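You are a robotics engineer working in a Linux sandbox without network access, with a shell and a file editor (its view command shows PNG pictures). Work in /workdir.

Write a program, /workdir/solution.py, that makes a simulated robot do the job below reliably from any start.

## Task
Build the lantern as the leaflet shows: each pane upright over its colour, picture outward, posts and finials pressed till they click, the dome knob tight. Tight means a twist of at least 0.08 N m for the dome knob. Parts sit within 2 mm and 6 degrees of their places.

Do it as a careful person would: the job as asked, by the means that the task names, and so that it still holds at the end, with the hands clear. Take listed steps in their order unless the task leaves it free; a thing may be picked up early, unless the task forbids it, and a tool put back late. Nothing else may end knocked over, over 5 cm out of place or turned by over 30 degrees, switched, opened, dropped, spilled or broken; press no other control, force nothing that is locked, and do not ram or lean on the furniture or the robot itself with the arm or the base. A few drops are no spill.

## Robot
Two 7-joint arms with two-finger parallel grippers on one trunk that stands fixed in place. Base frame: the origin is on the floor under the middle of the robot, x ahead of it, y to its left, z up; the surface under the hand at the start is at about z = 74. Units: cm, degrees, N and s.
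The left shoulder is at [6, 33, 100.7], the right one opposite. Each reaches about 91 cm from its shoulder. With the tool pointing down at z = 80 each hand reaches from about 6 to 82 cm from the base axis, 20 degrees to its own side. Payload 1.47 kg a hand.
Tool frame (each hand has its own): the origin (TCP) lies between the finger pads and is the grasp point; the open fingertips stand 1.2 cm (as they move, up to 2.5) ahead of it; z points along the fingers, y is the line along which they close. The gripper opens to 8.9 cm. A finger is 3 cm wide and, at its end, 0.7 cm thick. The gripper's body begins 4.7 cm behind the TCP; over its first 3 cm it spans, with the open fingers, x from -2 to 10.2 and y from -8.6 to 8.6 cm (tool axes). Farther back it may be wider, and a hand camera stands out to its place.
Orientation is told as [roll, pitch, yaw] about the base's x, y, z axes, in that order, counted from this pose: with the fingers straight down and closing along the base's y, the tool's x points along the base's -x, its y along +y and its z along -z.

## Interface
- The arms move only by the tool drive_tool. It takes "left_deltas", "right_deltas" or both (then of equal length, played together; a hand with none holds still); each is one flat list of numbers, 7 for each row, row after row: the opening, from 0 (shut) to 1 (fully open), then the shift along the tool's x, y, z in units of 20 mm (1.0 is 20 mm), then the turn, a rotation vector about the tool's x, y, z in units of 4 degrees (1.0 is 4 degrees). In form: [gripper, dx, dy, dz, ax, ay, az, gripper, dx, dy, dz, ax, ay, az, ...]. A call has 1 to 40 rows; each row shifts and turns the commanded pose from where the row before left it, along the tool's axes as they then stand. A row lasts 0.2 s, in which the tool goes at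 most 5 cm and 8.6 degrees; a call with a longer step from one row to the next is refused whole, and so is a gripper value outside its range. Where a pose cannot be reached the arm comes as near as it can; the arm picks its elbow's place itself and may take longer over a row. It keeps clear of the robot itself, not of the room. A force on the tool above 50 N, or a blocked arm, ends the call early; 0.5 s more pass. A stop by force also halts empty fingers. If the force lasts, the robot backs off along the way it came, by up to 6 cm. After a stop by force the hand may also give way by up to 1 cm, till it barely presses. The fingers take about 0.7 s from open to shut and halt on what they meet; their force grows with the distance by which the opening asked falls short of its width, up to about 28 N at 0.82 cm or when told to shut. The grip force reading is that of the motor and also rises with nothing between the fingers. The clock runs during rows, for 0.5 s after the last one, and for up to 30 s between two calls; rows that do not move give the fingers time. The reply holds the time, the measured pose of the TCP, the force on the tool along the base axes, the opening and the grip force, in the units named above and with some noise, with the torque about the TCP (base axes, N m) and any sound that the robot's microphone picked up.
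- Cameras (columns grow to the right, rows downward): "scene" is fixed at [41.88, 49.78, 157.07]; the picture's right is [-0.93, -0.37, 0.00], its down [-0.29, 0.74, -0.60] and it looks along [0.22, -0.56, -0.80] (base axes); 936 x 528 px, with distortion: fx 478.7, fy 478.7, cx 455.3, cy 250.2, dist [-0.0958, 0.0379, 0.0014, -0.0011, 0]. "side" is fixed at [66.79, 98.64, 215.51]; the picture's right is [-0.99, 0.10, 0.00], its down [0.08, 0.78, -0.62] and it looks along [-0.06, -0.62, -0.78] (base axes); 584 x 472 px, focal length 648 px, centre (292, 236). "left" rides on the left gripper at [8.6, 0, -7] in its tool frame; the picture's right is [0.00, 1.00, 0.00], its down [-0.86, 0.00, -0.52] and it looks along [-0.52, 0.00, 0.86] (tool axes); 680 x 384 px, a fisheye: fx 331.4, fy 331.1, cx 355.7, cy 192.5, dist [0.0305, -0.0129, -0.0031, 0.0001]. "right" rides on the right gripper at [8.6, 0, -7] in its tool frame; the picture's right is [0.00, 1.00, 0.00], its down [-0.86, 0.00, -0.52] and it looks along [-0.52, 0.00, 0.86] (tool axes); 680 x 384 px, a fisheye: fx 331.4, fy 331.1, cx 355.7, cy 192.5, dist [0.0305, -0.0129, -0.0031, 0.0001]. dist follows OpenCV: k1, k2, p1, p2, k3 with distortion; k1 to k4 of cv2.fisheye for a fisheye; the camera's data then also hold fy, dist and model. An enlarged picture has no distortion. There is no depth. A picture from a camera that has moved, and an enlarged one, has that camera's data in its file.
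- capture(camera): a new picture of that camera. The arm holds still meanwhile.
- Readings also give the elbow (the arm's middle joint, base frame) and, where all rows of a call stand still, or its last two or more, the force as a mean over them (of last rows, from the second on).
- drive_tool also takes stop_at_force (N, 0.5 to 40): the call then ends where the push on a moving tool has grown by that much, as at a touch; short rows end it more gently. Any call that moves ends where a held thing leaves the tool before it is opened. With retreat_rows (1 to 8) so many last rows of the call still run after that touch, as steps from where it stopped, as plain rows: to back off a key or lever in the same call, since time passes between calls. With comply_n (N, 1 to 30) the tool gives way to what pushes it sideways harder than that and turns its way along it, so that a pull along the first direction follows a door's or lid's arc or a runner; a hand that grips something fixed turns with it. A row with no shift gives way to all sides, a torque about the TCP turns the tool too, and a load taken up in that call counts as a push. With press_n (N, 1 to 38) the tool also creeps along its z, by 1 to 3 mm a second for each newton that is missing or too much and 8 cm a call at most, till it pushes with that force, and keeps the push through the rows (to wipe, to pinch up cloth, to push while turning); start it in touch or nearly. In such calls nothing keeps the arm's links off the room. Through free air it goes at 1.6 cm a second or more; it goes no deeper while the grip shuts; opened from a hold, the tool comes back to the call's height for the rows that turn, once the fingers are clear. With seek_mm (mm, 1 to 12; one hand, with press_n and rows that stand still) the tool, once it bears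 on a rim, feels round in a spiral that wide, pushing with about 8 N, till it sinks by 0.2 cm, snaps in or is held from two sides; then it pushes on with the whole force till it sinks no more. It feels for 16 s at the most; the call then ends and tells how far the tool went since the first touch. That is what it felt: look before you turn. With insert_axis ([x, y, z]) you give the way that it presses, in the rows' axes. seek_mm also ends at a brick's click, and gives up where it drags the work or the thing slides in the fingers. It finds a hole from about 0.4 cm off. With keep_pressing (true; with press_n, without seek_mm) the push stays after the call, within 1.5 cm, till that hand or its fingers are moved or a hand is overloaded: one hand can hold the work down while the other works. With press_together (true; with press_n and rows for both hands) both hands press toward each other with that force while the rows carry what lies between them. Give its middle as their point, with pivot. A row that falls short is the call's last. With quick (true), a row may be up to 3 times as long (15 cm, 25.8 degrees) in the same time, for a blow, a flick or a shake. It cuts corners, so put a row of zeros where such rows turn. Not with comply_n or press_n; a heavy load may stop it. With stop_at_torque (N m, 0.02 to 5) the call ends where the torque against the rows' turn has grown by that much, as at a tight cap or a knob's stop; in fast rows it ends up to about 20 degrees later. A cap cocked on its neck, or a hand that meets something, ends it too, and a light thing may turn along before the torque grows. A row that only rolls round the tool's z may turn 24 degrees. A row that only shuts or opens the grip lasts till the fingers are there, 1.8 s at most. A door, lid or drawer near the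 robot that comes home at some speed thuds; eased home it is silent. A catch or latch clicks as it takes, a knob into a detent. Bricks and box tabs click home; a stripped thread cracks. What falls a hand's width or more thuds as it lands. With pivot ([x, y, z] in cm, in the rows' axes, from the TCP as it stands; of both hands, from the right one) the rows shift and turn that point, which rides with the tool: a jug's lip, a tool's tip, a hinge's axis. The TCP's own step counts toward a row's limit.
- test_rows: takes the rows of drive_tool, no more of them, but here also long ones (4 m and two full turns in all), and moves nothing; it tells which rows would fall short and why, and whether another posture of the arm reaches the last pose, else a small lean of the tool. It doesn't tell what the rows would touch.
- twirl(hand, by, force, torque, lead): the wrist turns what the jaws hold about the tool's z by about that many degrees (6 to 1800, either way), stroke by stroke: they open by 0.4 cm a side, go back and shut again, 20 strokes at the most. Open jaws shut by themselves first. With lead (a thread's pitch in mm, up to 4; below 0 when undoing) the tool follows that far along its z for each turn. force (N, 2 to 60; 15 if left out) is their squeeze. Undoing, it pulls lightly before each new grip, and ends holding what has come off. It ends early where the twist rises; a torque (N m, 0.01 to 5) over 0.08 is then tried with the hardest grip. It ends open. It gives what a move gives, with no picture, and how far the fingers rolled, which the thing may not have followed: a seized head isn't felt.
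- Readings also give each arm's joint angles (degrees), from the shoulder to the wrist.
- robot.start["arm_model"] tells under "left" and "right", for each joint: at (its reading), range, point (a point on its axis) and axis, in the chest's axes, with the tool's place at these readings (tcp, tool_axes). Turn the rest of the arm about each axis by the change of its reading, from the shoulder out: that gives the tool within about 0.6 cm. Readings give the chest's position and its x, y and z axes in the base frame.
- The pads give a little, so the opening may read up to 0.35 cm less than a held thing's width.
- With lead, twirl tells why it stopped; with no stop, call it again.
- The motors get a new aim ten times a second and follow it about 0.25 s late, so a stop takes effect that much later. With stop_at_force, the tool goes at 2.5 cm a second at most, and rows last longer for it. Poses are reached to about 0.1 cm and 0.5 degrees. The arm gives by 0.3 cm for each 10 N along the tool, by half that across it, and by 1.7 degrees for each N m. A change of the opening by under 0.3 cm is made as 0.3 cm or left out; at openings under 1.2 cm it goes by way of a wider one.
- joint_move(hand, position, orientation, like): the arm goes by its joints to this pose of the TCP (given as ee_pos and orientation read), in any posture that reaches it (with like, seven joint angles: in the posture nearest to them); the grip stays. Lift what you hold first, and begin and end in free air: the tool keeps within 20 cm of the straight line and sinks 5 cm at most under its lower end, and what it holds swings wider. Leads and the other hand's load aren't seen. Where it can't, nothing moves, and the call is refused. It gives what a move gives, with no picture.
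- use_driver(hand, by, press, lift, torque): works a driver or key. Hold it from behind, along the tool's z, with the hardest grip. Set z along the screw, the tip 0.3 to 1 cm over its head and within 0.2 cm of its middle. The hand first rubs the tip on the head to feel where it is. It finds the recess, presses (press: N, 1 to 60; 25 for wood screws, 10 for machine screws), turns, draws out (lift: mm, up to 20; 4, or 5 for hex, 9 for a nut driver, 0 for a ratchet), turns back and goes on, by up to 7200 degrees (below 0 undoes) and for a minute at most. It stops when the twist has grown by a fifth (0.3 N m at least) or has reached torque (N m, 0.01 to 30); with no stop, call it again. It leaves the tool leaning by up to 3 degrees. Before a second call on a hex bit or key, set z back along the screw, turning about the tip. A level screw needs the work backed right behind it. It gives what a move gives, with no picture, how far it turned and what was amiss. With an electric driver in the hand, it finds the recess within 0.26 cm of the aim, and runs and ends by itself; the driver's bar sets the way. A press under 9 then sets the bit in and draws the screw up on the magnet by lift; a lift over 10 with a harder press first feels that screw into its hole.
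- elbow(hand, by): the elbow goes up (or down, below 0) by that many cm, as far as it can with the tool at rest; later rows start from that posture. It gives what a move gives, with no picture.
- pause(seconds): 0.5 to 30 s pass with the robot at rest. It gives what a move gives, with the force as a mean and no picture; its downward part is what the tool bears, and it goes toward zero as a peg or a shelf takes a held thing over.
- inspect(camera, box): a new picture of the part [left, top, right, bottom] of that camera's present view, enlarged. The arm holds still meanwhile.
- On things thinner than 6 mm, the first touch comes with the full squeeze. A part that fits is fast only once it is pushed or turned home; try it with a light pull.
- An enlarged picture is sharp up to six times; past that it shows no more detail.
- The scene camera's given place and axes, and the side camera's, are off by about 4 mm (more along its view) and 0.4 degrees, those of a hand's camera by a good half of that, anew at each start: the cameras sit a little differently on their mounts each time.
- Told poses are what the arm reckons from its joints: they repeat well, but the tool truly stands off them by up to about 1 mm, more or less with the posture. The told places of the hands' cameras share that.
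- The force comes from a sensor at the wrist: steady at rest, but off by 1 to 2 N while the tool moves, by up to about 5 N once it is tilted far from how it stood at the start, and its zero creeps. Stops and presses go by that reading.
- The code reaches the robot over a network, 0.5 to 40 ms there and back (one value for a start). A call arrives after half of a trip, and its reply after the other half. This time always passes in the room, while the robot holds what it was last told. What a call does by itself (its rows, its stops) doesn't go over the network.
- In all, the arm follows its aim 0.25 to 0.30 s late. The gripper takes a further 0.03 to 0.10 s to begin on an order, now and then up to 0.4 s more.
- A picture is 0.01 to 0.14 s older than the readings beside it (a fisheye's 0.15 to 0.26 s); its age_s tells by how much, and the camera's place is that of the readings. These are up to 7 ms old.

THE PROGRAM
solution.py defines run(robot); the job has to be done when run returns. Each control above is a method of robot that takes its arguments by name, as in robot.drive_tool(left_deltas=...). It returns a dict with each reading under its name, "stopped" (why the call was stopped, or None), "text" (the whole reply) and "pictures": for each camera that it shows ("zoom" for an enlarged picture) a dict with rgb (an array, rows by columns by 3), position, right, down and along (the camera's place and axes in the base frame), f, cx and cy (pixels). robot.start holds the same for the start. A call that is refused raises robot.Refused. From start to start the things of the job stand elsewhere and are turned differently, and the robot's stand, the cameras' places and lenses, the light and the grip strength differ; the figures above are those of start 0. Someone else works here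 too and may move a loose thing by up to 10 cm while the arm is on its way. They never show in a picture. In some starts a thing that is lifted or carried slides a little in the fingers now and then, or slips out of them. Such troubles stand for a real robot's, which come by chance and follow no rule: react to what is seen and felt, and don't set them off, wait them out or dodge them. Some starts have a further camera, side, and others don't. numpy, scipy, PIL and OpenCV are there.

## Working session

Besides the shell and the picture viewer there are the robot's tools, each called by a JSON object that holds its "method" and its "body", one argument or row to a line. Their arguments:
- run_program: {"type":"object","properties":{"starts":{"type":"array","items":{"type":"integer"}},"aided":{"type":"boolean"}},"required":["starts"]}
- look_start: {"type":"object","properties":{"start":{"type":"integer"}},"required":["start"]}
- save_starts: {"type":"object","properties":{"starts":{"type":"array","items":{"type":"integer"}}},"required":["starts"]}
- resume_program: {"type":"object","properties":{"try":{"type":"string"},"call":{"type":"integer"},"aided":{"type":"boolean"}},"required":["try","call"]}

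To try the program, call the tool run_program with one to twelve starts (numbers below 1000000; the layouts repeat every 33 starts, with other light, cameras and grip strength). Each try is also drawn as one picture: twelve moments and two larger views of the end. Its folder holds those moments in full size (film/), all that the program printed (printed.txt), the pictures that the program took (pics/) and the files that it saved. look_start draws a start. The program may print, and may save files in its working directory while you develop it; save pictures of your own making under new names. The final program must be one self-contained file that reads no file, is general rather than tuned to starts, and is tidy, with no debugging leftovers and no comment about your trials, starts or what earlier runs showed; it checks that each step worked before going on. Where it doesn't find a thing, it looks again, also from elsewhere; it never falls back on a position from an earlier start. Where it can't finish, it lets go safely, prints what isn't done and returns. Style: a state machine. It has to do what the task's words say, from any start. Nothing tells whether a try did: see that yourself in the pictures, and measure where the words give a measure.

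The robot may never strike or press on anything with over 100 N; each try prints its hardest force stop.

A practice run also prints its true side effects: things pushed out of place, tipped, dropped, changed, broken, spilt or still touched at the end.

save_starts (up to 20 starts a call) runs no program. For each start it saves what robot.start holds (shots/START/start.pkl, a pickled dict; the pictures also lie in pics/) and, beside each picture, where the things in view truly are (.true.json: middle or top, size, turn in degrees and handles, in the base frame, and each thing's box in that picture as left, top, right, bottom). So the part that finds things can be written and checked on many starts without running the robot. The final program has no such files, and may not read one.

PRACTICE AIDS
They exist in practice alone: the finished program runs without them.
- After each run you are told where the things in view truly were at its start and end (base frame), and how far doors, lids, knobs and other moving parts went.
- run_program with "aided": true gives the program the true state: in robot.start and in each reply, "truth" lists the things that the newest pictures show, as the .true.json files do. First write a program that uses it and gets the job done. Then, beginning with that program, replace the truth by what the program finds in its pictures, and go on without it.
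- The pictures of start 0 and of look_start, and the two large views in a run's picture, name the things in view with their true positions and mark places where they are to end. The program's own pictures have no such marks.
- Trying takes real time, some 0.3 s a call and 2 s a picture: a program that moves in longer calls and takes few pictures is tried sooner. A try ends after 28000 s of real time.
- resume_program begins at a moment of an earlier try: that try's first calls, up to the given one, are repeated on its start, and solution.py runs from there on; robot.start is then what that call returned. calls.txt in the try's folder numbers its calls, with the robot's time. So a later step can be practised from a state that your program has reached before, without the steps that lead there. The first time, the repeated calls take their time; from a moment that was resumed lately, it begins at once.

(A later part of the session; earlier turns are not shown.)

```bash
cd /workdir/dev; wc -l src/*.py src_024/*.py; cat src/00_head.py src/10_arm.py
```

```text
   174 src/00_head.py
   274 src/10_arm.py
   129 src/20_view.py
   175 src/30_shapes.py
   106 src/40_fit.py
   153 src/45_search.py
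   253 src/50_bench.py
   171 src/60_pilot.py
   240 src/65_plan.py
   301 src/70_builder.py
   178 src_024/00_head.py
   251 src_024/10_arm.py
   127 src_024/20_view.py
   169 src_024/30_shapes.py
   106 src_024/40_fit.py
   153 src_024/45_search.py
   253 src_024/50_bench.py
   135 src_024/60_pilot.py
   240 src_024/65_plan.py
   301 src_024/70_builder.py
  3889 total
"""Builds the festival lantern as its leaflet shows.

The job is a state machine (see Builder.run): survey the table, set the tea light, press in the
posts, slide in the panes, put on the roof, press on the finials, screw on the knob, check, park.
Every part is found by fitting a model of it to pictures of the hand cameras, is looked at again
just before it is gripped, is measured in the fingers before it is joined, and is checked after.
Units are cm, degrees and N. A pose is a 4 x 4 matrix in the robot's base frame.
"""
import contextlib
import itertools
from dataclasses import dataclass
from enum import Enum, auto

import cv2
import numpy as np
from scipy.spatial.transform import Rotation

X, Y, Z = np.eye(3)
NO_BOXES = np.zeros((0, 4, 4))


class Trouble(Exception):
    """A step did not go as planned; the state machine looks again and retries."""


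# ---------------------------------------------------------------------------------------------
# Geometry
# ---------------------------------------------------------------------------------------------

def unit(v):
    v = np.asarray(v, float)
    return v / (np.linalg.norm(v, axis=-1, keepdims=True) + 1e-12)


def norm(v):
    return float(np.linalg.norm(v))


def spin(vector):
    """Rotation matrix of a rotation vector in degrees."""
    return cv2.Rodrigues(np.radians(np.asarray(vector, float)))[0]


def spin_of(matrix):
    """Rotation vector, in degrees, of a rotation matrix."""
    return Rotation.from_matrix(matrix).as_rotvec(degrees=True)


def angle(a, b):
    return float(np.degrees(np.arctan2(norm(np.cross(a, b)), np.dot(a, b))))


def arc(a, b):
    """Rotation vector of the shortest turn from direction a to direction b."""
    return unit(np.cross(a, b)) * angle(a, b)


def heading(v):
    return float(np.degrees(np.arctan2(v[1], v[0])))


def level(degrees):
    """The horizontal unit vector with this heading."""
    return np.array([np.cos(np.radians(degrees)), np.sin(np.radians(degrees)), 0.0])


def wrap(degrees, period=360.0):
    return (degrees + period / 2) % period - period / 2


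def frame(rotation=np.eye(3), position=(0, 0, 0)):
    pose = np.eye(4)
    pose[:3, :3], pose[:3, 3] = rotation, position
    return pose


def axes(y, z):
    """Rotation with this z axis and with its y axis as near y as can be."""
    z = unit(z)
    x = unit(np.cross(y, z))
    return np.column_stack([x, np.cross(z, x), z])


def rigid(pose):
    """The pose without the rounding errors that would otherwise build up in it."""
    return frame(axes(pose[:3, 1], pose[:3, 2]), pose[:3, 3])


def inv(pose):
    return frame(pose[:3, :3].T, -pose[:3, :3].T @ pose[:3, 3])


def apply(pose, points):
    return np.asarray(points, float) @ pose[:3, :3].T + pose[:3, 3]


def moved(pose, shift):
    return frame(pose[:3, :3], pose[:3, 3] + shift)


def backed(pose, distance):
    """The pose drawn back along its own z axis."""
    return moved(pose, -distance * pose[:3, 2])


def nudged(pose, change):
    """The pose shifted by change[:3] and turned by change[3:], both in its own axes."""
    return pose @ frame(spin(change[3:]), change[:3])


def flat(v):
    return np.array([v[0], v[1], 0.0])


def gap(a, b):
    """Horizontal distance between two poses."""
    return norm(a[:2, 3] - b[:2, 3])


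def ramp(value, off, on):
    return np.clip((value - off) / (on - off), 0, 1)


def box(low, high):
    """A box is the matrix that takes the cube from -1 to 1 onto it; a pose times a box is a box."""
    low, high = np.array(low, float), np.array(high, float)
    return frame(np.diag(np.abs(high - low) / 2), (low + high) / 2)


def column(half_x, half_y, bottom, top):
    return box((-half_x, -half_y, bottom), (half_x, half_y, top))


def grown(boxes, margin):
    sizes = np.linalg.norm(boxes[:, :3, :3], axis=1, keepdims=True)
    boxes = boxes.copy()
    boxes[:, :3, :3] *= np.maximum(sizes + margin, 0.01) / sizes
    return boxes


def swept(poses, boxes):
    """The boxes at each of the poses."""
    return (np.array(poses)[:, None] @ boxes).reshape(-1, 4, 4)


def heights(boxes):
    """The heights of the lowest and the highest corner of the boxes."""
    middles, halves = boxes[:, 2, 3], np.abs(boxes[:, 2, :3]).sum(1)
    return float((middles - halves).min()), float((middles + halves).max())


def clearance(first, second):
    """The least gap between two sets of boxes, by their separating axes, up to 3 cm."""
    a, b = first[:, :3], second[:, :3]
    between = a[:, None, :, 3] - b[None, :, :, 3]
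    spans = np.abs(a[:, None, :, :3]).sum(-1) + np.abs(b[None, :, :, :3]).sum(-1)
    i, j = np.nonzero((np.abs(between) < spans + 3.0).all(-1))
    a, b = a[i, :, :3].swapaxes(1, 2), b[j, :, :3].swapaxes(1, 2)
    crossed = np.cross(a[:, :, None], b[:, None]).reshape(-1, 9, 3)
    directions = unit(np.concatenate([a, b, crossed + 1e-6 * a[:, :1]], 1))
    extents = np.abs(directions @ np.concatenate([a, b], 1).swapaxes(1, 2)).sum(-1)
    gaps = np.abs(directions @ between[i, j][..., None])[..., 0] - extents
    return float(gaps.max(-1).min(initial=3.0))


def hidden(eye, points, boxes, inside=True):
    """Which of the points lie behind one of the boxes, or inside one."""
    into = np.linalg.inv(boxes)
    start = (into[:, :3, :3] @ eye + into[:, :3, 3])[:, None]
    way = (points - eye) @ into[:, :3, :3].swapaxes(1, 2) + 1e-9
    one, other = (-1 - start) / way, (1 - start) / way
    enter, leave = np.minimum(one, other).max(-1), np.maximum(one, other).min(-1)
    return ((enter < leave) & (enter > 0) & ((enter if inside else leave) < 1)).any(0)


# ---------------------------------------------------------------------------------------------
# The arms
# ---------------------------------------------------------------------------------------------

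TOOL_DOWN = np.diag([-1.0, 1.0, -1.0])
FULL_OPENING = 8.9
GIVE = 0.01  # cm that a feeling hand moves aside for each N that pushes it sideways
LENS = frame(np.column_stack([Y, [-0.8558, 0, -0.5173], [-0.5173, 0, 0.8558]]), (8.57, 0, -7.1))


def aimed(turn, lean=0.0):
    """A rotation of the tool, pointing down. Below 0 it leans to the side of its camera."""
    return spin(Z * turn) @ spin(Y * lean) @ TOOL_DOWN


def fingertip(opening):
    """How far ahead of the TCP the fingertips stand."""
    return float(np.sqrt(5.5 ** 2 - (opening / 2 - 0.9) ** 2) - 3.0)


def gripper(opening):
    """The gripper as boxes in the tool frame. The first SEEN_BOXES show in its camera's pictures."""
    tip, half = fingertip(opening), opening / 2
    finger = [(1.5, 0.0, 0.7, -3.9, 0.0), (0.75, 0.7, 1.35, -3.9, -0.8),
              (1.3, 0.2, 2.6, -5.8, -3.7), (1.3, 2.0, 5.2, -10.5, -5.3)]
    boxes = [box((-x, side * (half + inner), tip + back), (x, side * (half + outer), tip + front))
             for x, inner, outer, back, front in finger for side in (-1, 1)]
    boxes += [column(2.6, 5.2, -8.0, -4.7), column(3.75, 5.2, -19.0, -8.0),
              column(5.0, 5.0, -30.0, -19.0), box((-5.5, -1.6, -12.2), (-3.2, 1.6, -7.8)),
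              box((7.3, -2.2, -10.2), (11.1, 2.2, -6.2)), box((3.7, -1.0, -13.0), (8.0, 1.0, -9.0))]
    return np.array(boxes)


SEEN_BOXES = 9


class Chain:
    """Kinematics of one arm, from the model that the robot gives."""

    def __init__(self, model, chest):
        self.at = np.array(model["at"])
        self.range = np.array(model["range"])
        self.points = apply(chest, model["point"])
        self.axes = unit(np.array(model["axis"]) @ chest[:3, :3].T)
        tool = np.array(model["tool_axes"]).T
        self.tool = chest @ frame(axes(tool[:, 1], tool[:, 2]), model["tcp"])
        shoulder, elbow, wrist = self.points[[0, 3, 5]]
        self.shoulder = shoulder
        self.roll_sense = np.sign(self.axes[6] @ self.tool[:3, 2])
        self.length = norm(elbow - shoulder) + norm(wrist - elbow)
        local = apply(inv(self.tool), wrist)
        self.wrist_back, self.wrist_aside = -local[2], norm(local[:2])

    def forward(self, joints):
        """The tool's pose, and a point and the direction of every joint's axis."""
        pose, points, directions = np.eye(4), [], []
        for point, axis, change in zip(self.points, self.axes, joints - self.at):
            points.append(apply(pose, point))
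            directions.append(pose[:3, :3] @ axis)
            rotation = spin(axis * change)
            pose = pose @ frame(rotation, point - rotation @ point)
        return pose @ self.tool, np.array(points), np.array(directions)

    def solve(self, goal, joints):
        """The joint angles next to the given ones that reach the goal, or None."""
        for _ in range(25):
            pose, points, directions = self.forward(joints)
            error = np.r_[(goal[:3, 3] - pose[:3, 3]) / 25,
                          np.radians(spin_of(goal[:3, :3] @ pose[:3, :3].T))]
            if norm(error) < 0.004:
                return joints
            jacobian = np.vstack([np.cross(directions, pose[:3, 3] - points).T / 25, directions.T])
            step = jacobian.T @ np.linalg.solve(jacobian @ jacobian.T + 0.002 * np.eye(6), error)
            joints = joints + np.degrees(step) / max(1.0, np.abs(step).max() / 0.3)
        return None

    def follow(self, poses, joints):
        """The joint angles at the end of these poses, as far as they can be foreseen, or None."""
        for pose in poses[::-4][::-1]:
            joints = self.solve(pose, joints)
            if joints is None:
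                break
        return joints

    def within_reach(self, pose):
        """The pose, drawn toward the shoulder if the arm is too short for it."""
        inward = unit(flat(self.shoulder - pose[:3, 3]))
        for _ in range(8):
            pose = moved(pose, inward * max(0.0, 1.5 - self.slack(pose)))
        return pose

    def slack(self, pose):
        """How many cm the arm has to spare in length with the tool at this pose."""
        back = pose[:3, 3] - self.wrist_back * pose[:3, 2] - self.shoulder
        along = back @ pose[:3, 2]
        across = norm(back - along * pose[:3, 2]) - self.wrist_aside
        return self.length - float(np.hypot(along, across))

    def effort(self, *poses):
        """How awkward these poses are: with the arm stretched or folded, or the wrist near the
        end of its roll or bent back."""
        slack = min(self.slack(pose) for pose in poses)
        if slack < 1.5:
            return np.inf
        elbow = apply(inv(poses[0]), self.shoulder * (1, 1.35, 1.2)) + Z * self.wrist_back
        return (ramp(slack, 6, 1.5) - 0.02 * slack + 4 * ramp(slack, 30, 44)
                + 1.5 * ramp(abs(heading(elbow)), 45, 0) + 8 * ramp(angle(elbow, -Z), 95, 160))


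def blend(start, goal, extra_roll=0.0, shift=4.0, turn=7.5):
    """Poses from start to goal in even steps: a straight line, the shortest tilt, and a roll."""
    tilt = arc(start[:3, 2], goal[:3, 2])
    roll = spin_of((spin(tilt) @ start[:3, :3]).T @ goal[:3, :3])[2] + extra_roll
    way = goal[:3, 3] - start[:3, 3]
    count = max(1, int(np.ceil(max(norm(way) / shift, np.hypot(norm(tilt), roll) / turn) - 1e-6)))
    return [frame(spin(tilt * k) @ start[:3, :3] @ spin(Z * roll * k), start[:3, 3] + way * k)
            for k in np.arange(1, count + 1) / count]


def thinned(poses, count):
    """At most so many of the poses, evenly spread and with the last."""
    return poses[::-1 - len(poses) // count][::-1]


def leeway(pose):
    """The pose, after a roll to each side that an arm at the end of its range cannot make."""
    return [nudged(pose, (0, 0, 0, 0, 0, roll)) for roll in (-6, 6, 0)]


class Link:
    """The calls to the robot, with the newest readings and a count of the clicks heard."""

    def __init__(self, robot):
        self.robot = robot
        self.readings = dict(robot.start)
        self.clicks = 0

    def call(self, name, **arguments):
        try:
            reply = getattr(self.robot, name)(**arguments)
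        except self.robot.Refused as refusal:
            raise Trouble(f"{name} was refused: {refusal}") from None
        if "t" in reply:
            self.readings = reply
        self.clicks += any(sound in str(reply.get("heard")) for sound in ("snap", "click"))
        return reply


class Hand:
    """One arm with its gripper and camera, and the part that it holds."""

    def __init__(self, link, name):
        self.link, self.name = link, name
        self.side = 1 if name == "left" else -1
        start = link.readings
        chest = frame(np.array(start["chest axes"]).T, start["chest position"])
        self.chain = Chain(link.robot.start["arm_model"][name], chest)
        self.camera = link.call("capture", camera=name)["pictures"][name]
        self.mount, self.gain = np.eye(4), np.ones(3)
        self.opening = self.width
        self.part, self.hold, self.held_width = None, None, 0.0
        self.zero = np.zeros(3)
        self.parked = False

    def reading(self, key):
        return self.link.readings[f"{self.name}_{key}"]

    @property
    def pose(self):
        turn = Rotation.from_euler("xyz", self.reading("orientation"), degrees=True).as_matrix()
        return frame(turn @ TOOL_DOWN, self.reading("ee_pos"))

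    @property
    def joints(self):
        return np.array(self.reading("joint angles"))

    @property
    def width(self):
        return self.reading("finger_gap")

    @property
    def body(self):
        """The boxes of the gripper, as wide as it is told to be, in the tool frame."""
        return gripper(self.width if self.part else self.opening)

    @property
    def load(self):
        """The boxes of the part that it holds, in the tool frame."""
        return self.hold @ self.part.shape.boxes if self.part else NO_BOXES

    @property
    def force(self):
        """The force on the tool since it was last tared."""
        mean = self.link.readings.get(f"{self.name}_mean force", self.reading("force"))
        return np.array(mean) - self.zero

    def tare(self):
        self.zero = self.zero + self.force

    def rows(self, poses):
        """The argument of drive_tool or test_rows that leads through these poses."""
        values = []
        for before, after in zip(poses, poses[1:]):
            step = inv(before) @ after
            values += [min(self.opening / FULL_OPENING, 1.0), *(step[:3, 3] / 2),
                       *(spin_of(step[:3, :3]) / 4)]
        return {f"{self.name}_deltas": [round(float(value), 6) for value in values]}

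    def can_follow(self, poses):
        """Asks the robot whether the arm can go through these poses from where it is."""
        with contextlib.suppress(Trouble):
            reply = self.link.call("test_rows", **self.rows([self.pose, *poses]))
            return "fall short" not in reply["text"]
        return False

    def drive(self, poses, rest=2, **options):
        """Goes through the poses and rests for some rows. Tells why it stopped early, if it did."""
        poses = [self.pose, *poses]
        poses += poses[-1:] * rest
        for first in range(0, len(poses) - 1, 40):
            reply = self.link.call("drive_tool", **self.rows(poses[first:first + 41]), **options)
            if self.part:
                self.part.pose = self.pose @ self.hold
                if self.width < self.held_width / 2:
                    part, self.part = self.part, None
                    raise Trouble(f"the {part.shape.name} slipped out of the fingers")
            if reply["stopped"]:
                return reply["stopped"]
        return None

    def swing(self, goal, joints):
        """Goes to the goal by the joints, in the posture nearest to the given one."""
        turn = Rotation.from_matrix(goal[:3, :3] @ TOOL_DOWN).as_euler("xyz", degrees=True)
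        self.link.call("joint_move", hand=self.name, position=goal[:3, 3].tolist(),
                       orientation=turn.tolist(), like=joints)

    def shift(self, way, step=2.0, **options):
        return self.drive(blend(self.pose, moved(self.pose, way), shift=step), **options)

    def grip(self, opening):
        self.opening = opening
        self.drive([], rest=4)

    def settle(self, goal, tolerance=0.04):
        """Makes a short move in free air, and corrects what error is left of it."""
        for _ in range(4):
            error = inv(goal) @ self.pose
            if norm(error[:3, 3]) < tolerance and norm(spin_of(error[:3, :3])) < 7 * tolerance:
                return
            self.drive(blend(self.pose, goal, shift=1.0, turn=3.0), rest=3)
        if norm(goal[:3, 3] - self.pose[:3, 3]) > tolerance + 0.2:
            raise Trouble(f"the {self.name} hand falls short of its goal")

    def feel_down(self, depth, limit, step=0.12):
        """Goes down step by step, giving way to the sides, till it is so deep, pushes with the
        limit or hears a click. Tells how much of the depth is left."""
        floor, clicks = self.pose[2, 3] - depth, self.link.clicks
        for _ in range(60):
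            left, push = self.pose[2, 3] - floor, max(self.force[2], 0.0)
            if left < 0.04 or push > limit or self.link.clicks > clicks:
                break
            down = min(step, left + 0.02) + min(0.012 * push, 0.02 * (limit - push))
            guard = {"stop_at_force": limit + 2} if step > 0.25 else {}
            if self.shift(GIVE * flat(self.force) - Z * down, step=0.5, **guard) and not guard:
                break
        return self.pose[2, 3] - floor

    def ease(self):
        """Backs off upward till the tool no longer pushes."""
        for _ in range(6):
            if self.force[2] < 1.0:
                return
            self.shift(GIVE * flat(self.force) + Z * (0.04 * self.force[2] + 0.02))
```

```bash
cd /workdir/dev; cat src/20_view.py src/30_shapes.py
```

```text
# ---------------------------------------------------------------------------------------------
# Pictures
# ---------------------------------------------------------------------------------------------

FINEST = 36  # pixels per cm; the models are no truer than that
MAT_COLOUR = np.array([0.79, 1.0, 0.83])

# How much a pixel has of each tint, from its channels as shares of the brightest one.
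TINTS = {
    "gold": lambda r, g, b, light: ramp(np.minimum(r, g) - b, 0.25, 0.38),
    "yellow": lambda r, g, b, light: ramp(np.minimum(r, g) - b, 0.1, 0.2) * ramp(g, 0.66, 0.76),
    "red": lambda r, g, b, light: ramp(r - g - 1.5 * np.maximum(g - b, 0), 0.22, 0.38),
    "blue": lambda r, g, b, light: ramp(b - r, 0.15, 0.3) * ramp(b - g, 0.0, 0.1),
    "green": lambda r, g, b, light: ramp(g - r, 0.25, 0.36) * ramp(g - b, 0.0, 0.1),
    "wood": lambda r, g, b, light: ramp(r - b, 0.08, 0.16) * ramp(r - g, 0.36, 0.26),
    "mat": lambda r, g, b, light: ramp(g - r, 0.03, 0.1) * ramp(g - b, 0.0, 0.05),
    "pale": lambda r, g, b, light: (ramp(np.ptp([r, g, b], 0), 0.3, 0.2) * ramp(g - r, 0.1, 0.04)
                                    * ramp(light, 0.15, 0.25)),
    "white": lambda r, g, b, light: ramp(np.ptp([r, g, b], 0), 0.15, 0.07) * ramp(light, 0.25, 0.4),
}


class View:
    """A picture by a hand's camera. The camera's pose is corrected by the hand's mount."""

    def __init__(self, picture, hand):
        self.picture, self.hand, self.tool = picture, hand, hand.pose
        self.fingers = self.tool @ gripper(hand.width)[:SEEN_BOXES]
        self.load = hand.part.boxes if hand.part else NO_BOXES
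        self.maps = {}

    @property
    def pose(self):
        return self.tool @ LENS @ self.hand.mount

    @property
    def eye(self):
        return self.pose[:3, 3]

    def map(self, name):
        """The picture in balanced colours ("colour"), or how much of a tint each pixel has."""
        if name == "colour" and name not in self.maps:
            smooth = cv2.GaussianBlur(self.picture["rgb"].astype(np.float32), (0, 0), 0.8)
            gain = self.hand.gain.astype(np.float32)
            self.maps[name] = np.minimum(smooth * gain / 255, gain.min())
        elif name not in self.maps:
            light = self.map("colour").max(-1)
            shares = np.moveaxis(self.map("colour"), -1, 0) / (light + 0.04)
            self.maps[name] = TINTS[name](*shares, light)
        return self.maps[name]

    def pixels(self, points):
        return lens_pixels(self.picture, apply(inv(self.pose), points))

    def shows(self, pixels, margin):
        size = np.array(self.picture["rgb"].shape[1::-1])
        return ((pixels >= margin) & (pixels <= size - 1 - margin)).all(-1)

    def paint(self, image, boxes):
        """Raises the image to the height of each box's top where the picture shows that box."""
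        ring = along_sides([(-1, -1), (1, -1), (1, 1), (-1, 1)], 6)
        faces = [np.insert(ring, axis, side, axis=1) for axis in range(3) for side in (-1, 1)]
        for one in boxes:
            patch = np.zeros_like(image)
            for face in self.pixels(apply(one, faces)):
                cv2.fillPoly(patch, [np.round(face).astype(np.int32)], heights(one[None])[1])
            np.maximum(image, patch, out=image)


def along_sides(corners, count):
    """So many points on each side of a polygon."""
    corners = np.array(corners, float)
    points = np.linspace(corners, np.roll(corners, -1, 0), count, endpoint=False, axis=1)
    return points.reshape(-1, corners.shape[-1])


def lens_pixels(camera, points):
    """Pixel coordinates of points that are given in the camera's own axes."""
    x, y, z = np.moveaxis(points, -1, 0)
    radius = np.hypot(x, y) + 1e-9
    theta = np.arctan2(radius, z)
    if camera.get("model") == "fisheye":
        bent = theta * np.polyval([*camera["dist"][::-1], 1.0], np.minimum(theta, 1.3) ** 2)
    else:
        bent = np.tan(np.minimum(theta, 1.45))
    return np.stack([camera["cx"] + camera["f"] * x * bent / radius,
                     camera["cy"] + camera.get("fy", camera["f"]) * y * bent / radius], -1)


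def sample(image, pixels, border=cv2.BORDER_REPLICATE):
    """The image's values at a grid of pixel coordinates."""
    return cv2.remap(image, pixels.astype(np.float32), None, cv2.INTER_LINEAR, borderMode=border)


def white_balance(views):
    """The gains that give the mat its known colour in these pictures of one camera."""
    pixels = np.concatenate([view.picture["rgb"].reshape(-1, 3) for view in views]).astype(float)
    greenish = pixels[(pixels[:, 1] > 1.07 * pixels[:, [0, 2]].max(1)) & (pixels[:, 1] > 50)]
    if len(greenish) < 1000:
        raise Trouble("the mat is not to be seen")
    colour = np.median(greenish, 0)
    return MAT_COLOUR * colour[1] / colour


def reduced(picture, focal):
    """The picture scaled down to this focal length, if its own is longer."""
    scale = min(1.0, focal / picture["f"])
    rgb = cv2.resize(picture["rgb"], None, fx=scale, fy=scale, interpolation=cv2.INTER_AREA)
    return {"rgb": rgb, "f": picture["f"] * scale,
            **{key: (picture[key] + 0.5) * scale - 0.5 for key in ("cx", "cy")}}


def snap(hand):
    return View(hand.link.call("capture", camera=hand.name)["pictures"][hand.name], hand)


def zoom(hand, points, margin=1.0):
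    """An enlarged picture by the hand's camera of the points and so many cm around them."""
    camera = hand.camera
    local = apply(inv(hand.pose @ LENS @ hand.mount), np.reshape(points, (-1, 3)))
    pixels = lens_pixels(camera, local)
    pad = margin * camera["f"] / np.linalg.norm(local, axis=1).min()
    height, width = camera["rgb"].shape[:2]
    low = np.clip(pixels.min(0) - pad, 0, [width - 40, height - 40])
    high = np.clip(pixels.max(0) + pad, low + 40, [width, height])
    reply = hand.link.call("inspect", camera=hand.name, box=[int(v) for v in (*low, *high)])
    return View(reduced(reply["pictures"]["zoom"], FINEST * local[:, 2].mean()), hand)


# ---------------------------------------------------------------------------------------------
# Models of the things. Each has its origin in the middle of its underside, and z up.
# ---------------------------------------------------------------------------------------------

@dataclass(eq=False)
class Shape:
    """What a kind of thing looks like and how much room it takes."""

    name: str
    boxes: list
    edges: list = ()
    width: float = 0.0
    profile: list = None

    def __post_init__(self):
        self.boxes = np.array(self.boxes)
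        self.middle = self.boxes[0][:3, 3]


@dataclass(eq=False)
class Thing:
    """A thing in the room. A part that is built in has its seat, which is its pose on the base,
    and is fast unless it has yet to be pressed or screwed home."""

    shape: Shape
    pose: np.ndarray = None
    seat: np.ndarray = None
    fast: bool = True

    @property
    def boxes(self):
        return self.pose @ self.shape.boxes

    @property
    def middle(self):
        return apply(self.pose, self.shape.middle)

    @property
    def corners(self):
        cube = np.array(list(itertools.product((-1, 1), repeat=3)))
        return np.concatenate([apply(one, cube) for one in self.boxes])

    @property
    def tilt(self):
        return angle(self.pose[:3, 2], Z)

    @property
    def lies(self):
        return self.tilt > 45


def edge_samples(starts, ends, one, other, centre):
    """Points along edges, each with the normals of the edge's two faces and the way inward."""
    samples = []
    for start, end, first, second in zip(*(np.reshape(a, (-1, 3)) for a in (starts, ends, one, other))):
        length = norm(end - start)
        count = 1 if length < 0.28 else max(4, int(np.sqrt(length) * 7))
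        for share in (np.arange(count) + 0.75) / (count + 0.5):
            point = start + share * (end - start)
            samples.append([point, first, second, centre - point])
    return np.array(samples)


def loft(tint, rings):
    """The edges of a body that is spanned by rings of corners, the lowest ring first."""
    rings = np.array(rings, float)
    after = np.roll(rings, -1, 1)
    sides = after - rings
    faces = unit(np.cross(sides[:-1] + sides[1:], rings[1:] - rings[:-1]))
    cap = np.broadcast_to(Z, rings[:1].shape)
    layers = np.concatenate([-cap, faces, cap])
    return tint, edge_samples([*rings, *rings[:-1]], [*after, *rings[1:]], [*layers[:-1], *faces],
                              [*layers[1:], *np.roll(faces, 1, 1)], rings.mean((0, 1)))


def rectangle(half_x, half_y, z=0.0):
    return np.array([(-half_x, -half_y, z), (half_x, -half_y, z),
                     (half_x, half_y, z), (-half_x, half_y, z)])


def circle(radius, z=0.0, sides=48):
    return np.array([radius * level(360 * k / sides) + z * Z for k in range(sides)])


def block(tint, half_x, half_y, bottom, top):
    return loft(tint, [rectangle(half_x, half_y, bottom), rectangle(half_x, half_y, top)])


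def revolved(tint, profile):
    return loft(tint, [circle(radius, z) for z, radius in profile])


def marking(tint, corners, place):
    """The outline of a patch of colour in the plane z = 0 of the place."""
    starts = apply(place, corners + 0.01 * Z)
    ends, normal = np.roll(starts, -1, 0), place[:3, 2]
    outward = 1e-3 * unit(np.cross(ends - starts, normal))
    return tint, edge_samples(starts, ends, outward + normal, outward - normal, starts.mean(0))


def turned(degrees, position=(0, 0, 0)):
    return frame(spin(Z * degrees), position)


SIDES = {"blue": 0, "green": 90, "red": 180, "yellow": 270}
QUARTERS = [turned(degrees) for degrees in SIDES.values()]
CORNER = 4.7
MAT_THICKNESS = 0.8

MAT = Shape("mat", [column(16.0, 33.5, 0.0, MAT_THICKNESS)],
            [marking("mat", rectangle(16.0, 33.5), turned(0, Z * MAT_THICKNESS))])
TABLE = Shape("table", [column(90.0, 120.0, -5.0, 0.0)])
LANTERN = Shape("lantern", [column(6.3, 6.3, 0.0, 15.5)])
LEAFLET = Shape("leaflet", [frame(spin(Y * 15)) @ box((-0.5, -23, 0), (14, 23, 32))])
POST_RACK = Shape("post rack", [column(2.4, 10.4, 0.0, 1.5)], [block("wood", 2.4, 10.4, 0.0, 1.5)])
PANE_RACK = Shape("pane rack", [column(2.6, 10.8, 0.0, 0.6), box((0.3, -10.8, 0), (1.4, 10.8, 2.2)),
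                                box((-1.4, -10.8, 0), (-0.3, 10.8, 2.2))],
                  [block("wood", 2.6, 10.8, 0.0, 0.6)])

BASE = Shape("base", [column(6.2, 6.2, 0.0, 2.0)],
             [marking(tint, rectangle(0.456, 3.5), turned(side) @ turned(0, (5.5, 0, 2.0)))
              for tint, side in SIDES.items()])

TEA_LIGHT_PROFILE = [(0.0, 1.9), (2.05, 1.9)]
TEA_LIGHT = Shape("tea light", [column(1.9, 1.9, 0.0, 2.05), column(0.5, 0.5, 2.05, 3.7)],
                  [revolved("pale", TEA_LIGHT_PROFILE)], 3.75, TEA_LIGHT_PROFILE)


def post_edges():
    """The outline of a post, without the ends of its grooves, and that of its tenon."""
    _, body = loft("gold", [rectangle(half, half, z) for z, half in ((0, 0.8), (9.85, 0.8), (10, 0.72))])
    _, tenon = block("wood", 0.55, 0.55, -0.9, 0.0)
    return [("gold", body[np.abs(body[:, 0, :2]).min(1) > 0.3]), ("wood", tenon[tenon[:, 0, 2] < -0.1])]


POST = Shape("post", [column(0.8, 0.8, 0.0, 10.0), column(0.55, 0.55, -0.9, 0.0)], post_edges(), 1.6)


def pane_edges():
    """The outline of a pane, those of its four narrow faces, and that of its picture's field."""
    end = frame(np.column_stack([X, -Z, Y]), (0, 4.25, 4.95))
    field = np.array([(2.97, 1.05, 0), (2.97, 6.4, 0), (2.3, 7.45, 0), (0.85, 8.3, 0), (0, 9.1, 0)])
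    return [block(None, 0.15, 4.25, 0.0, 9.9),
            marking("pale", np.concatenate([field, field[-2::-1] * (-1, 1, 1)]),
                    frame(np.column_stack([Y, Z, X]), X * 0.15)),
            *(marking("pale", rectangle(0.15, half), flip @ place) for flip in FLIPS[::2]
              for half, place in ((4.25, turned(0, Z * 9.9)), (4.95, end)))]


# A pane's picture faces along x. Its border has the pane's colour, the field within is cream.
FLIPS = [frame(spin(axis * 180), Z * 4.95) @ turned(0, -Z * 4.95) for axis in (0 * X, Z, X, Y)]
PANE = Shape("pane", [column(0.15, 4.25, 0.0, 9.9)], pane_edges(), 0.3)
PANE_BORDER = [(0.15, side * y, z) for side in (-1, 1)
               for y, z in ((3.9, 3.5), (3.9, 6.5), (2.7, 8.4), (2.2, 8.7), (3.4, 9.0))]
PANE_FIELD = [(0.15, side * y, z) for side in (-1, 1) for y, z in ((2.5, 1.5), (2.0, 1.4), (2.2, 6.6))]
PANE_HUES = {"green": (-0.5, 0.85, -0.35), "blue": (-0.65, -0.1, 0.75), "red": (0.8, -0.45, -0.35),
             "yellow": (0.5, 0.3, -0.8)}

ROOF = Shape("roof", [column(6.2, 6.2, 0.8, 1.4), column(3.7, 3.7, 0.0, 0.8), column(3.0, 3.0, 1.4, 3.0),
                      column(1.7, 1.7, 3.0, 4.6), column(0.3, 0.3, 4.6, 5.6)],
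             [block("red", 6.2, 6.2, 0.8, 1.4),
              *(marking("yellow", circle(0.25, sides=8), quarter @ turned(0, (4.66, y, 1.4)))
                for quarter in QUARTERS for y in (-1.82, 1.82))], 3.4)

FINIAL_PROFILE = [(0.0, 0.78), (0.1, 0.85), (0.55, 0.85), (1.0, 0.85), (1.2, 0.9), (1.45, 0.84),
                  (1.7, 0.72), (1.95, 0.57), (2.22, 0.36), (2.45, 0.19), (2.68, 0.11), (2.8, 0.08)]
FINIAL = Shape("finial", [column(0.85, 0.85, 0.0, 1.9), column(0.4, 0.4, 1.9, 2.8)],
               [revolved("gold", FINIAL_PROFILE)], 1.75, FINIAL_PROFILE)

KNOB_PROFILE = [(0.0, 1.3), (0.1, 1.37), (1.5, 1.37), (1.75, 1.4), (2.05, 1.3), (2.5, 1.0),
                (2.9, 0.7), (3.25, 0.3), (3.6, 0.17), (3.8, 0.1)]
KNOB = Shape("dome knob", [column(1.37, 1.37, 0.0, 2.6), column(0.7, 0.7, 2.6, 3.8)],
             [revolved("gold", KNOB_PROFILE)], 2.8, KNOB_PROFILE)
```

```bash
cd /workdir/dev; cat src/40_fit.py src/45_search.py
```

```text
# ---------------------------------------------------------------------------------------------
# Fitting models to pictures
# ---------------------------------------------------------------------------------------------

def outline(thing, view, blockers):
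    """For each tint, the points of the thing's outline that the view shows, with their normals."""
    fingers = grown(view.fingers, 0.08)
    own = grown(thing.boxes, 0.004) if thing.shape.profile is None else NO_BOXES
    for tint in {tint for tint, _ in thing.shape.edges}:
        samples = np.concatenate([part for name, part in thing.shape.edges if name == tint])
        points, one, other, inward = (samples @ thing.pose[:3, :3].T).swapaxes(0, 1)
        points = points + thing.pose[:3, 3]
        rays = points - view.eye
        first, second = (one * rays).sum(1, keepdims=True), (other * rays).sum(1, keepdims=True)
        normals = unit(np.abs(second) * one + np.abs(first) * other)
        pixel = np.linalg.norm(rays, axis=1) / view.picture["f"]
        room = -(inward * normals).sum(1) / pixel
        keep = np.flatnonzero(((first * second)[:, 0] < 0) & (room > 1.5))
        keep = keep[view.shows(view.pixels(points[keep]), 4)
                    & ~hidden(view.eye, points[keep], fingers)
                    & ~hidden(view.eye, points[keep] - 0.2 * unit(rays[keep]), blockers)
                    & ~hidden(view.eye, points[keep], own, inside=False)]
        if len(keep):
            yield tint, points[keep], normals[keep], pixel[keep]


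def edges_near(view, tint, points, normals, pixel, reach):
    """The three likeliest edges across the outline at each point: offsets in pixels, and scores."""
    steps = np.arange(-reach - 4, reach + 5)
    pixels = view.pixels(points[:, None] + (normals * pixel[:, None])[:, None] * steps[:, None])
    colours = sample(view.map("colour"), pixels)
    change = (np.linalg.norm(colours[:, 2:] - colours[:, :-2], axis=-1)
              / (colours[:, 1:-1].max(-1) + 0.2))
    before, here, after = change[:, 2:-4], change[:, 3:-3], change[:, 4:-2]
    scores = (here > before) * (here >= after) * here ** 2 / (here ** 2 + 0.07 ** 2)
    if tint:
        amount = sample(view.map(tint), pixels)
        inner, outer = np.maximum(amount[:, :-8], amount[:, 2:-6]), amount[:, 8:]
        scores *= (0.3 + 0.7 * inner) * (1 - 0.6 * outer)
    else:
        scores *= 0.7
    offsets = steps[4:-4] + 0.5 * (after - before) / np.maximum(2 * here - before - after, 1e-6)
    best = np.argsort(-scores * np.exp(-0.5 * (steps[4:-4] / reach) ** 2), axis=1)[:, :3]
    return np.take_along_axis(offsets, best, 1), np.take_along_axis(scores, best, 1)


def measure(things, views, blockers, pivot, sigma):
    """Edges near the things' outlines, and how the outlines move with the unknowns of refine."""
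    found = []
    for view, thing in itertools.product(views, things):
        others = [other.boxes for other in things if other is not thing]
        for tint, points, normals, pixel in outline(thing, view, np.concatenate([blockers, *others])):
            columns = []
            for place, sign in ((pivot, 1), (view.pose, -1)):
                arms, ways = apply(inv(place), points), sign * normals @ place[:3, :3]
                columns += [ways, np.radians(np.cross(arms, ways))]
            slopes = np.column_stack([np.hstack(columns) / pixel[:, None], np.ones(len(points))])
            reach = int(np.clip(2.5 * np.linalg.norm(slopes * sigma, axis=1).max(), 4, 120))
            found.append((slopes, *edges_near(view, tint, points, normals, pixel, reach)))
    return [np.concatenate(part) for part in zip(*found)]


def agreement(slopes, offsets, scores, changes, blur):
    """How well each point of the outline lies on an edge, for each of the changes."""
    misses = (changes @ slopes.T)[..., None] - offsets
    return scores * np.exp(-0.5 * (misses / blur) ** 2)


def refine(things, views, blockers, pivot, sigma, mount=np.zeros(6), rounds=3):
    """Moves the things as one body until their outlines lie on edges of the pictures.

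    The unknowns are a shift and a turn in the pivot's axes, with the spreads sigma; a correction
    of the camera's mount, with the spreads mount; and a swelling of the outline by blur. Tells
    what share of the outline lies on edges of the right tint in the end.
    """
    sigma = np.r_[sigma, mount, 0.6] + 1e-6
    total, support = np.zeros(13), 0.0
    for narrow in (1.0, 0.25, 0.08)[:rounds]:
        found = measure(things, views, blockers, pivot, sigma * narrow)
        if not found or len(found[0]) < 12:
            return 0.0
        slopes, offsets, scores = found
        spread = np.linalg.norm(slopes * sigma * narrow, axis=1, keepdims=True)
        draws = np.random.default_rng(0).normal(size=(1500, 13))
        few = slice(None, None, 1 + len(slopes) // 150)
        fits = agreement(slopes[few], offsets[few], scores[few], draws * sigma * narrow,
                         0.3 * spread[few] + 1.0).max(-1).mean(-1)
        odds = fits - 0.01 * ((draws * narrow + total / sigma) ** 2).sum(1)
        change = draws[np.argmax(odds)] * sigma * narrow
        for share in (0.3, 0.3, 0.2, 0.2, 0.1, 0.1, 0.05, 0.0, 0.0):
            blur = share * spread + 1.2
            weights = agreement(slopes, offsets, scores, change, blur)
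            weights *= scores / (weights.sum(1, keepdims=True) + 0.15) / blur ** 2
            weights *= min(1.0, 120 * len(views) / len(slopes))
            matrix = (slopes.T * weights.sum(1)) @ slopes + np.diag(sigma ** -2)
            change = np.linalg.solve(matrix, slopes.T @ (weights * offsets).sum(1) - total / sigma ** 2)
        support = agreement(slopes, offsets, scores, change, 1.5).max(-1).mean()
        total[:12] += change[:12]
        motion = nudged(pivot, change[:6]) @ inv(pivot)
        for thing in things:
            thing.pose = rigid(motion @ thing.pose)
        pivot = moved(pivot, pivot[:3, :3] @ change[:3])
        views[0].hand.mount = nudged(views[0].hand.mount, change[6:12])
    return float(support)


# ---------------------------------------------------------------------------------------------
# Searching the table
# ---------------------------------------------------------------------------------------------

@dataclass
class Stance:
    """One way in which a thing rests on the table, and how it is found.

    Probes are (tint, weight, points) around the place where it rests; a weight below 0 asks for
    the tint's absence. They are tried at each of the turns. Starts are the poses over that place
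    from which the fit sets out, each with the spreads of a shift and a turn in the thing's axes.
    """

    probes: list
    turns: range
    starts: list


def inside_outside(tint, half_x, half_y, z, margin=0.7):
    return [(tint, sign, along_sides(rectangle(half_x - sign * margin, half_y - sign * margin, z), 5))
            for sign in (1, -1)]


def small_part_stance(shape):
    """Upright, or lying with any heading."""
    radius, length = shape.width / 2, shape.profile[-1][0]
    lying = frame(spin(Y * 90), (-0.4 * length, 0, radius))
    return Stance([("gold", 1, circle(0.6 * radius, 1.1 * radius, 8)),
                   ("gold", -1, circle(2.3 * radius, 1.1 * radius, 12))], range(1),
                  [(np.eye(4), (0.3, 0.3, 0.3, 1, 1, 0)),
                   *((turned(degrees) @ lying, (0.3, 0.3, 0.3, 12, 12, 0)) for degrees in ANY_TURN)])


def rack_stance(half_x, half_y):
    """On the mat."""
    (_, _, inside), (_, _, outside) = inside_outside("wood", half_x, half_y, 1.0)
    return Stance([("wood", 0.5, inside), ("mat", -1.5, inside), ("mat", 1, outside)],
                  range(0, 180, 4), LEVEL)


ANY_TURN = range(0, 360, 30)
LEVEL = [(np.eye(4), (0.3, 0.3, 0.02, 0.2, 0.2, 2.5))]
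IN_SLOT = (0.15, 0.5, 0.02, 0.3, 2, 1.5)
STANCES = {
    MAT.name: [Stance(inside_outside("mat", 16.0, 33.5, MAT_THICKNESS), range(-12, 13, 2),
                      [(np.eye(4), (0.5, 0.5, 0, 0, 0, 1))])],
    BASE.name: [Stance([(tint, 0.25, apply(turned(side), [(5.5, y, 2.0) for y in (-3, -1, 1, 3)]))
                        for tint, side in SIDES.items()], range(0, 360, 5), LEVEL)],
    ROOF.name: [Stance(inside_outside("red", 6.1, 6.1, 1.4), range(0, 90, 5), LEVEL)],
    POST.name: [Stance([("gold", 1, [(0, 0, z) for z in (3, 5, 7, 9, 11)]),
                        ("gold", -0.7, circle(1.9, 11, 8)), ("gold", -0.3, [(0, 0, 14)])], range(1),
                       [(turned(degrees, Z * 1.5), (0.3, 0.3, 0.02, 0.7, 0.7, 10))
                        for degrees in (0, 30, 60)])],
    PANE.name: [],
    POST_RACK.name: [rack_stance(2.4, 10.4)],
    PANE_RACK.name: [rack_stance(2.6, 10.8)],
    LEAFLET.name: [Stance([("white", sign, [(sign * x, y, 0) for x in (0.5, 1.5) for y in range(-23, 24, 2)])
                           for sign in (1, -1)], range(-40, 41, 2), LEVEL)],
    TEA_LIGHT.name: [Stance([("white", 1, circle(1.3, 2.0, 8)), ("white", -1, circle(3.0, 2.0, 12))],
                            range(1), [(np.eye(4), (0.4, 0.4, 0.4, 8, 8, 0))])],
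    KNOB.name: [small_part_stance(KNOB)],
    FINIAL.name: [small_part_stance(FINIAL)],
}


def best_fit(thing, starts, views, blockers):
    """Fits the thing from each of the starts, a pose and its spreads, and keeps the best fit."""
    for rounds in (1, 3):
        fits = []
        for thing.pose, sigma in starts:
            pivot = frame(thing.pose[:3, :3], thing.middle)
            support = refine([thing], views, blockers, pivot, sigma, rounds=rounds)
            fits.append((support, thing.pose, sigma))
        fits.sort(key=lambda fit: -fit[0])
        starts = [fit[1:] for fit in fits[:3]]
    support, thing.pose, _ = fits[0]
    return support


def read_picture(pane, views, blockers):
    """Turns the pane's pose the way round that its picture shows. Tells how clearly the views show
    that, and the hue of the picture's border."""
    signs = np.repeat([1, -1], [len(PANE_BORDER), len(PANE_FIELD)])
    readings = []
    for pose in pane.pose @ FLIPS:
        points, clearness, hue = apply(pose, PANE_BORDER + PANE_FIELD), 0.0, np.zeros(3)
        for view in views:
            pixels = view.pixels(points)
            colours = sample(view.map("colour"), pixels[None])[0]
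            hues = colours / (colours.sum(1, keepdims=True) + 1e-6) - (0.355, 0.34, 0.305)
            weights = (max(0.0, unit(view.eye - pane.middle) @ pose[:3, 0]) * view.shows(pixels, 2)
                       * ~hidden(view.eye, points, np.concatenate([view.fingers, blockers])))
            clearness += weights @ (signs * ramp(np.linalg.norm(hues, axis=1), 0.05, 0.1) - signs / 2)
            hue += (weights * (signs > 0)) @ hues
        readings.append((clearness, hue, pose))
    clearness, hue, pane.pose = max(readings, key=lambda reading: reading[0])
    return clearness, hue


class Chart:
    """The table from above, as several views show it. What has been found is masked out."""

    CELL = 0.25

    def __init__(self, views, low=(20, -60), high=(95, 60)):
        self.views = views
        x, y = np.meshgrid(*(np.arange(a, b, self.CELL) for a, b in zip(low, high)), indexing="ij")
        self.points = np.stack([x, y, np.zeros_like(x)], -1)
        self.masks = []
        for view in views:
            camera = view.picture
            mask = np.zeros(camera["rgb"].shape[:2], np.float32)
            cv2.circle(mask, (int(camera["cx"]), int(camera["cy"])), int(1.03 * camera["f"]), 1, -1)
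            view.paint(mask, grown(np.concatenate([view.fingers, view.load]), 0.15))
            self.masks.append(mask)

    def cover(self, thing):
        for view, mask in zip(self.views, self.masks):
            view.paint(mask, grown(thing.boxes, 0.2))

    def evidence(self, tint, height):
        """For each place, the share of the views that show the tint at this height over it."""
        seen, count = 0.0, 0.4
        for view, mask in zip(self.views, self.masks):
            pixels = view.pixels(self.points + Z * height)
            valid = sample(mask, pixels, cv2.BORDER_CONSTANT)
            seen, count = seen + valid * sample(view.map(tint), pixels), count + valid
        return seen / count

    def places(self, stance, near=None):
        """The poses at which the probes agree with the views, the best first."""
        pad = int(40 / self.CELL)
        rows, columns = self.points.shape[:2]
        layers = {(tint, point[2]) for tint, _, points in stance.probes for point in points}
        layers = {layer: np.pad(self.evidence(*layer), pad) for layer in layers}
        best, turns = np.full((2, rows, columns), -1.0, np.float32)
        for degrees in stance.turns:
            score = np.zeros((rows, columns), np.float32)
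            for tint, weight, points in stance.probes:
                cells = np.round(apply(turned(degrees), points) / self.CELL).astype(int) + pad
                score += weight / len(points) * sum(layers[tint, point[2]][i:i + rows, j:j + columns]
                                                    for point, (i, j, _) in zip(points, cells))
            score = cv2.GaussianBlur(score, (0, 0), 1.0)
            turns[score > best] = degrees
            best = np.maximum(best, score)
        if near is not None:
            best[np.linalg.norm(self.points[..., :2] - near[:2], axis=-1) > 16] = -1
        while best.max() > 0.15:
            cell = np.unravel_index(np.argmax(best), best.shape)
            yield turned(turns[cell], self.points[cell])
            cv2.circle(best, (int(cell[1]), int(cell[0])), int(3 / self.CELL), -1, -1)
```

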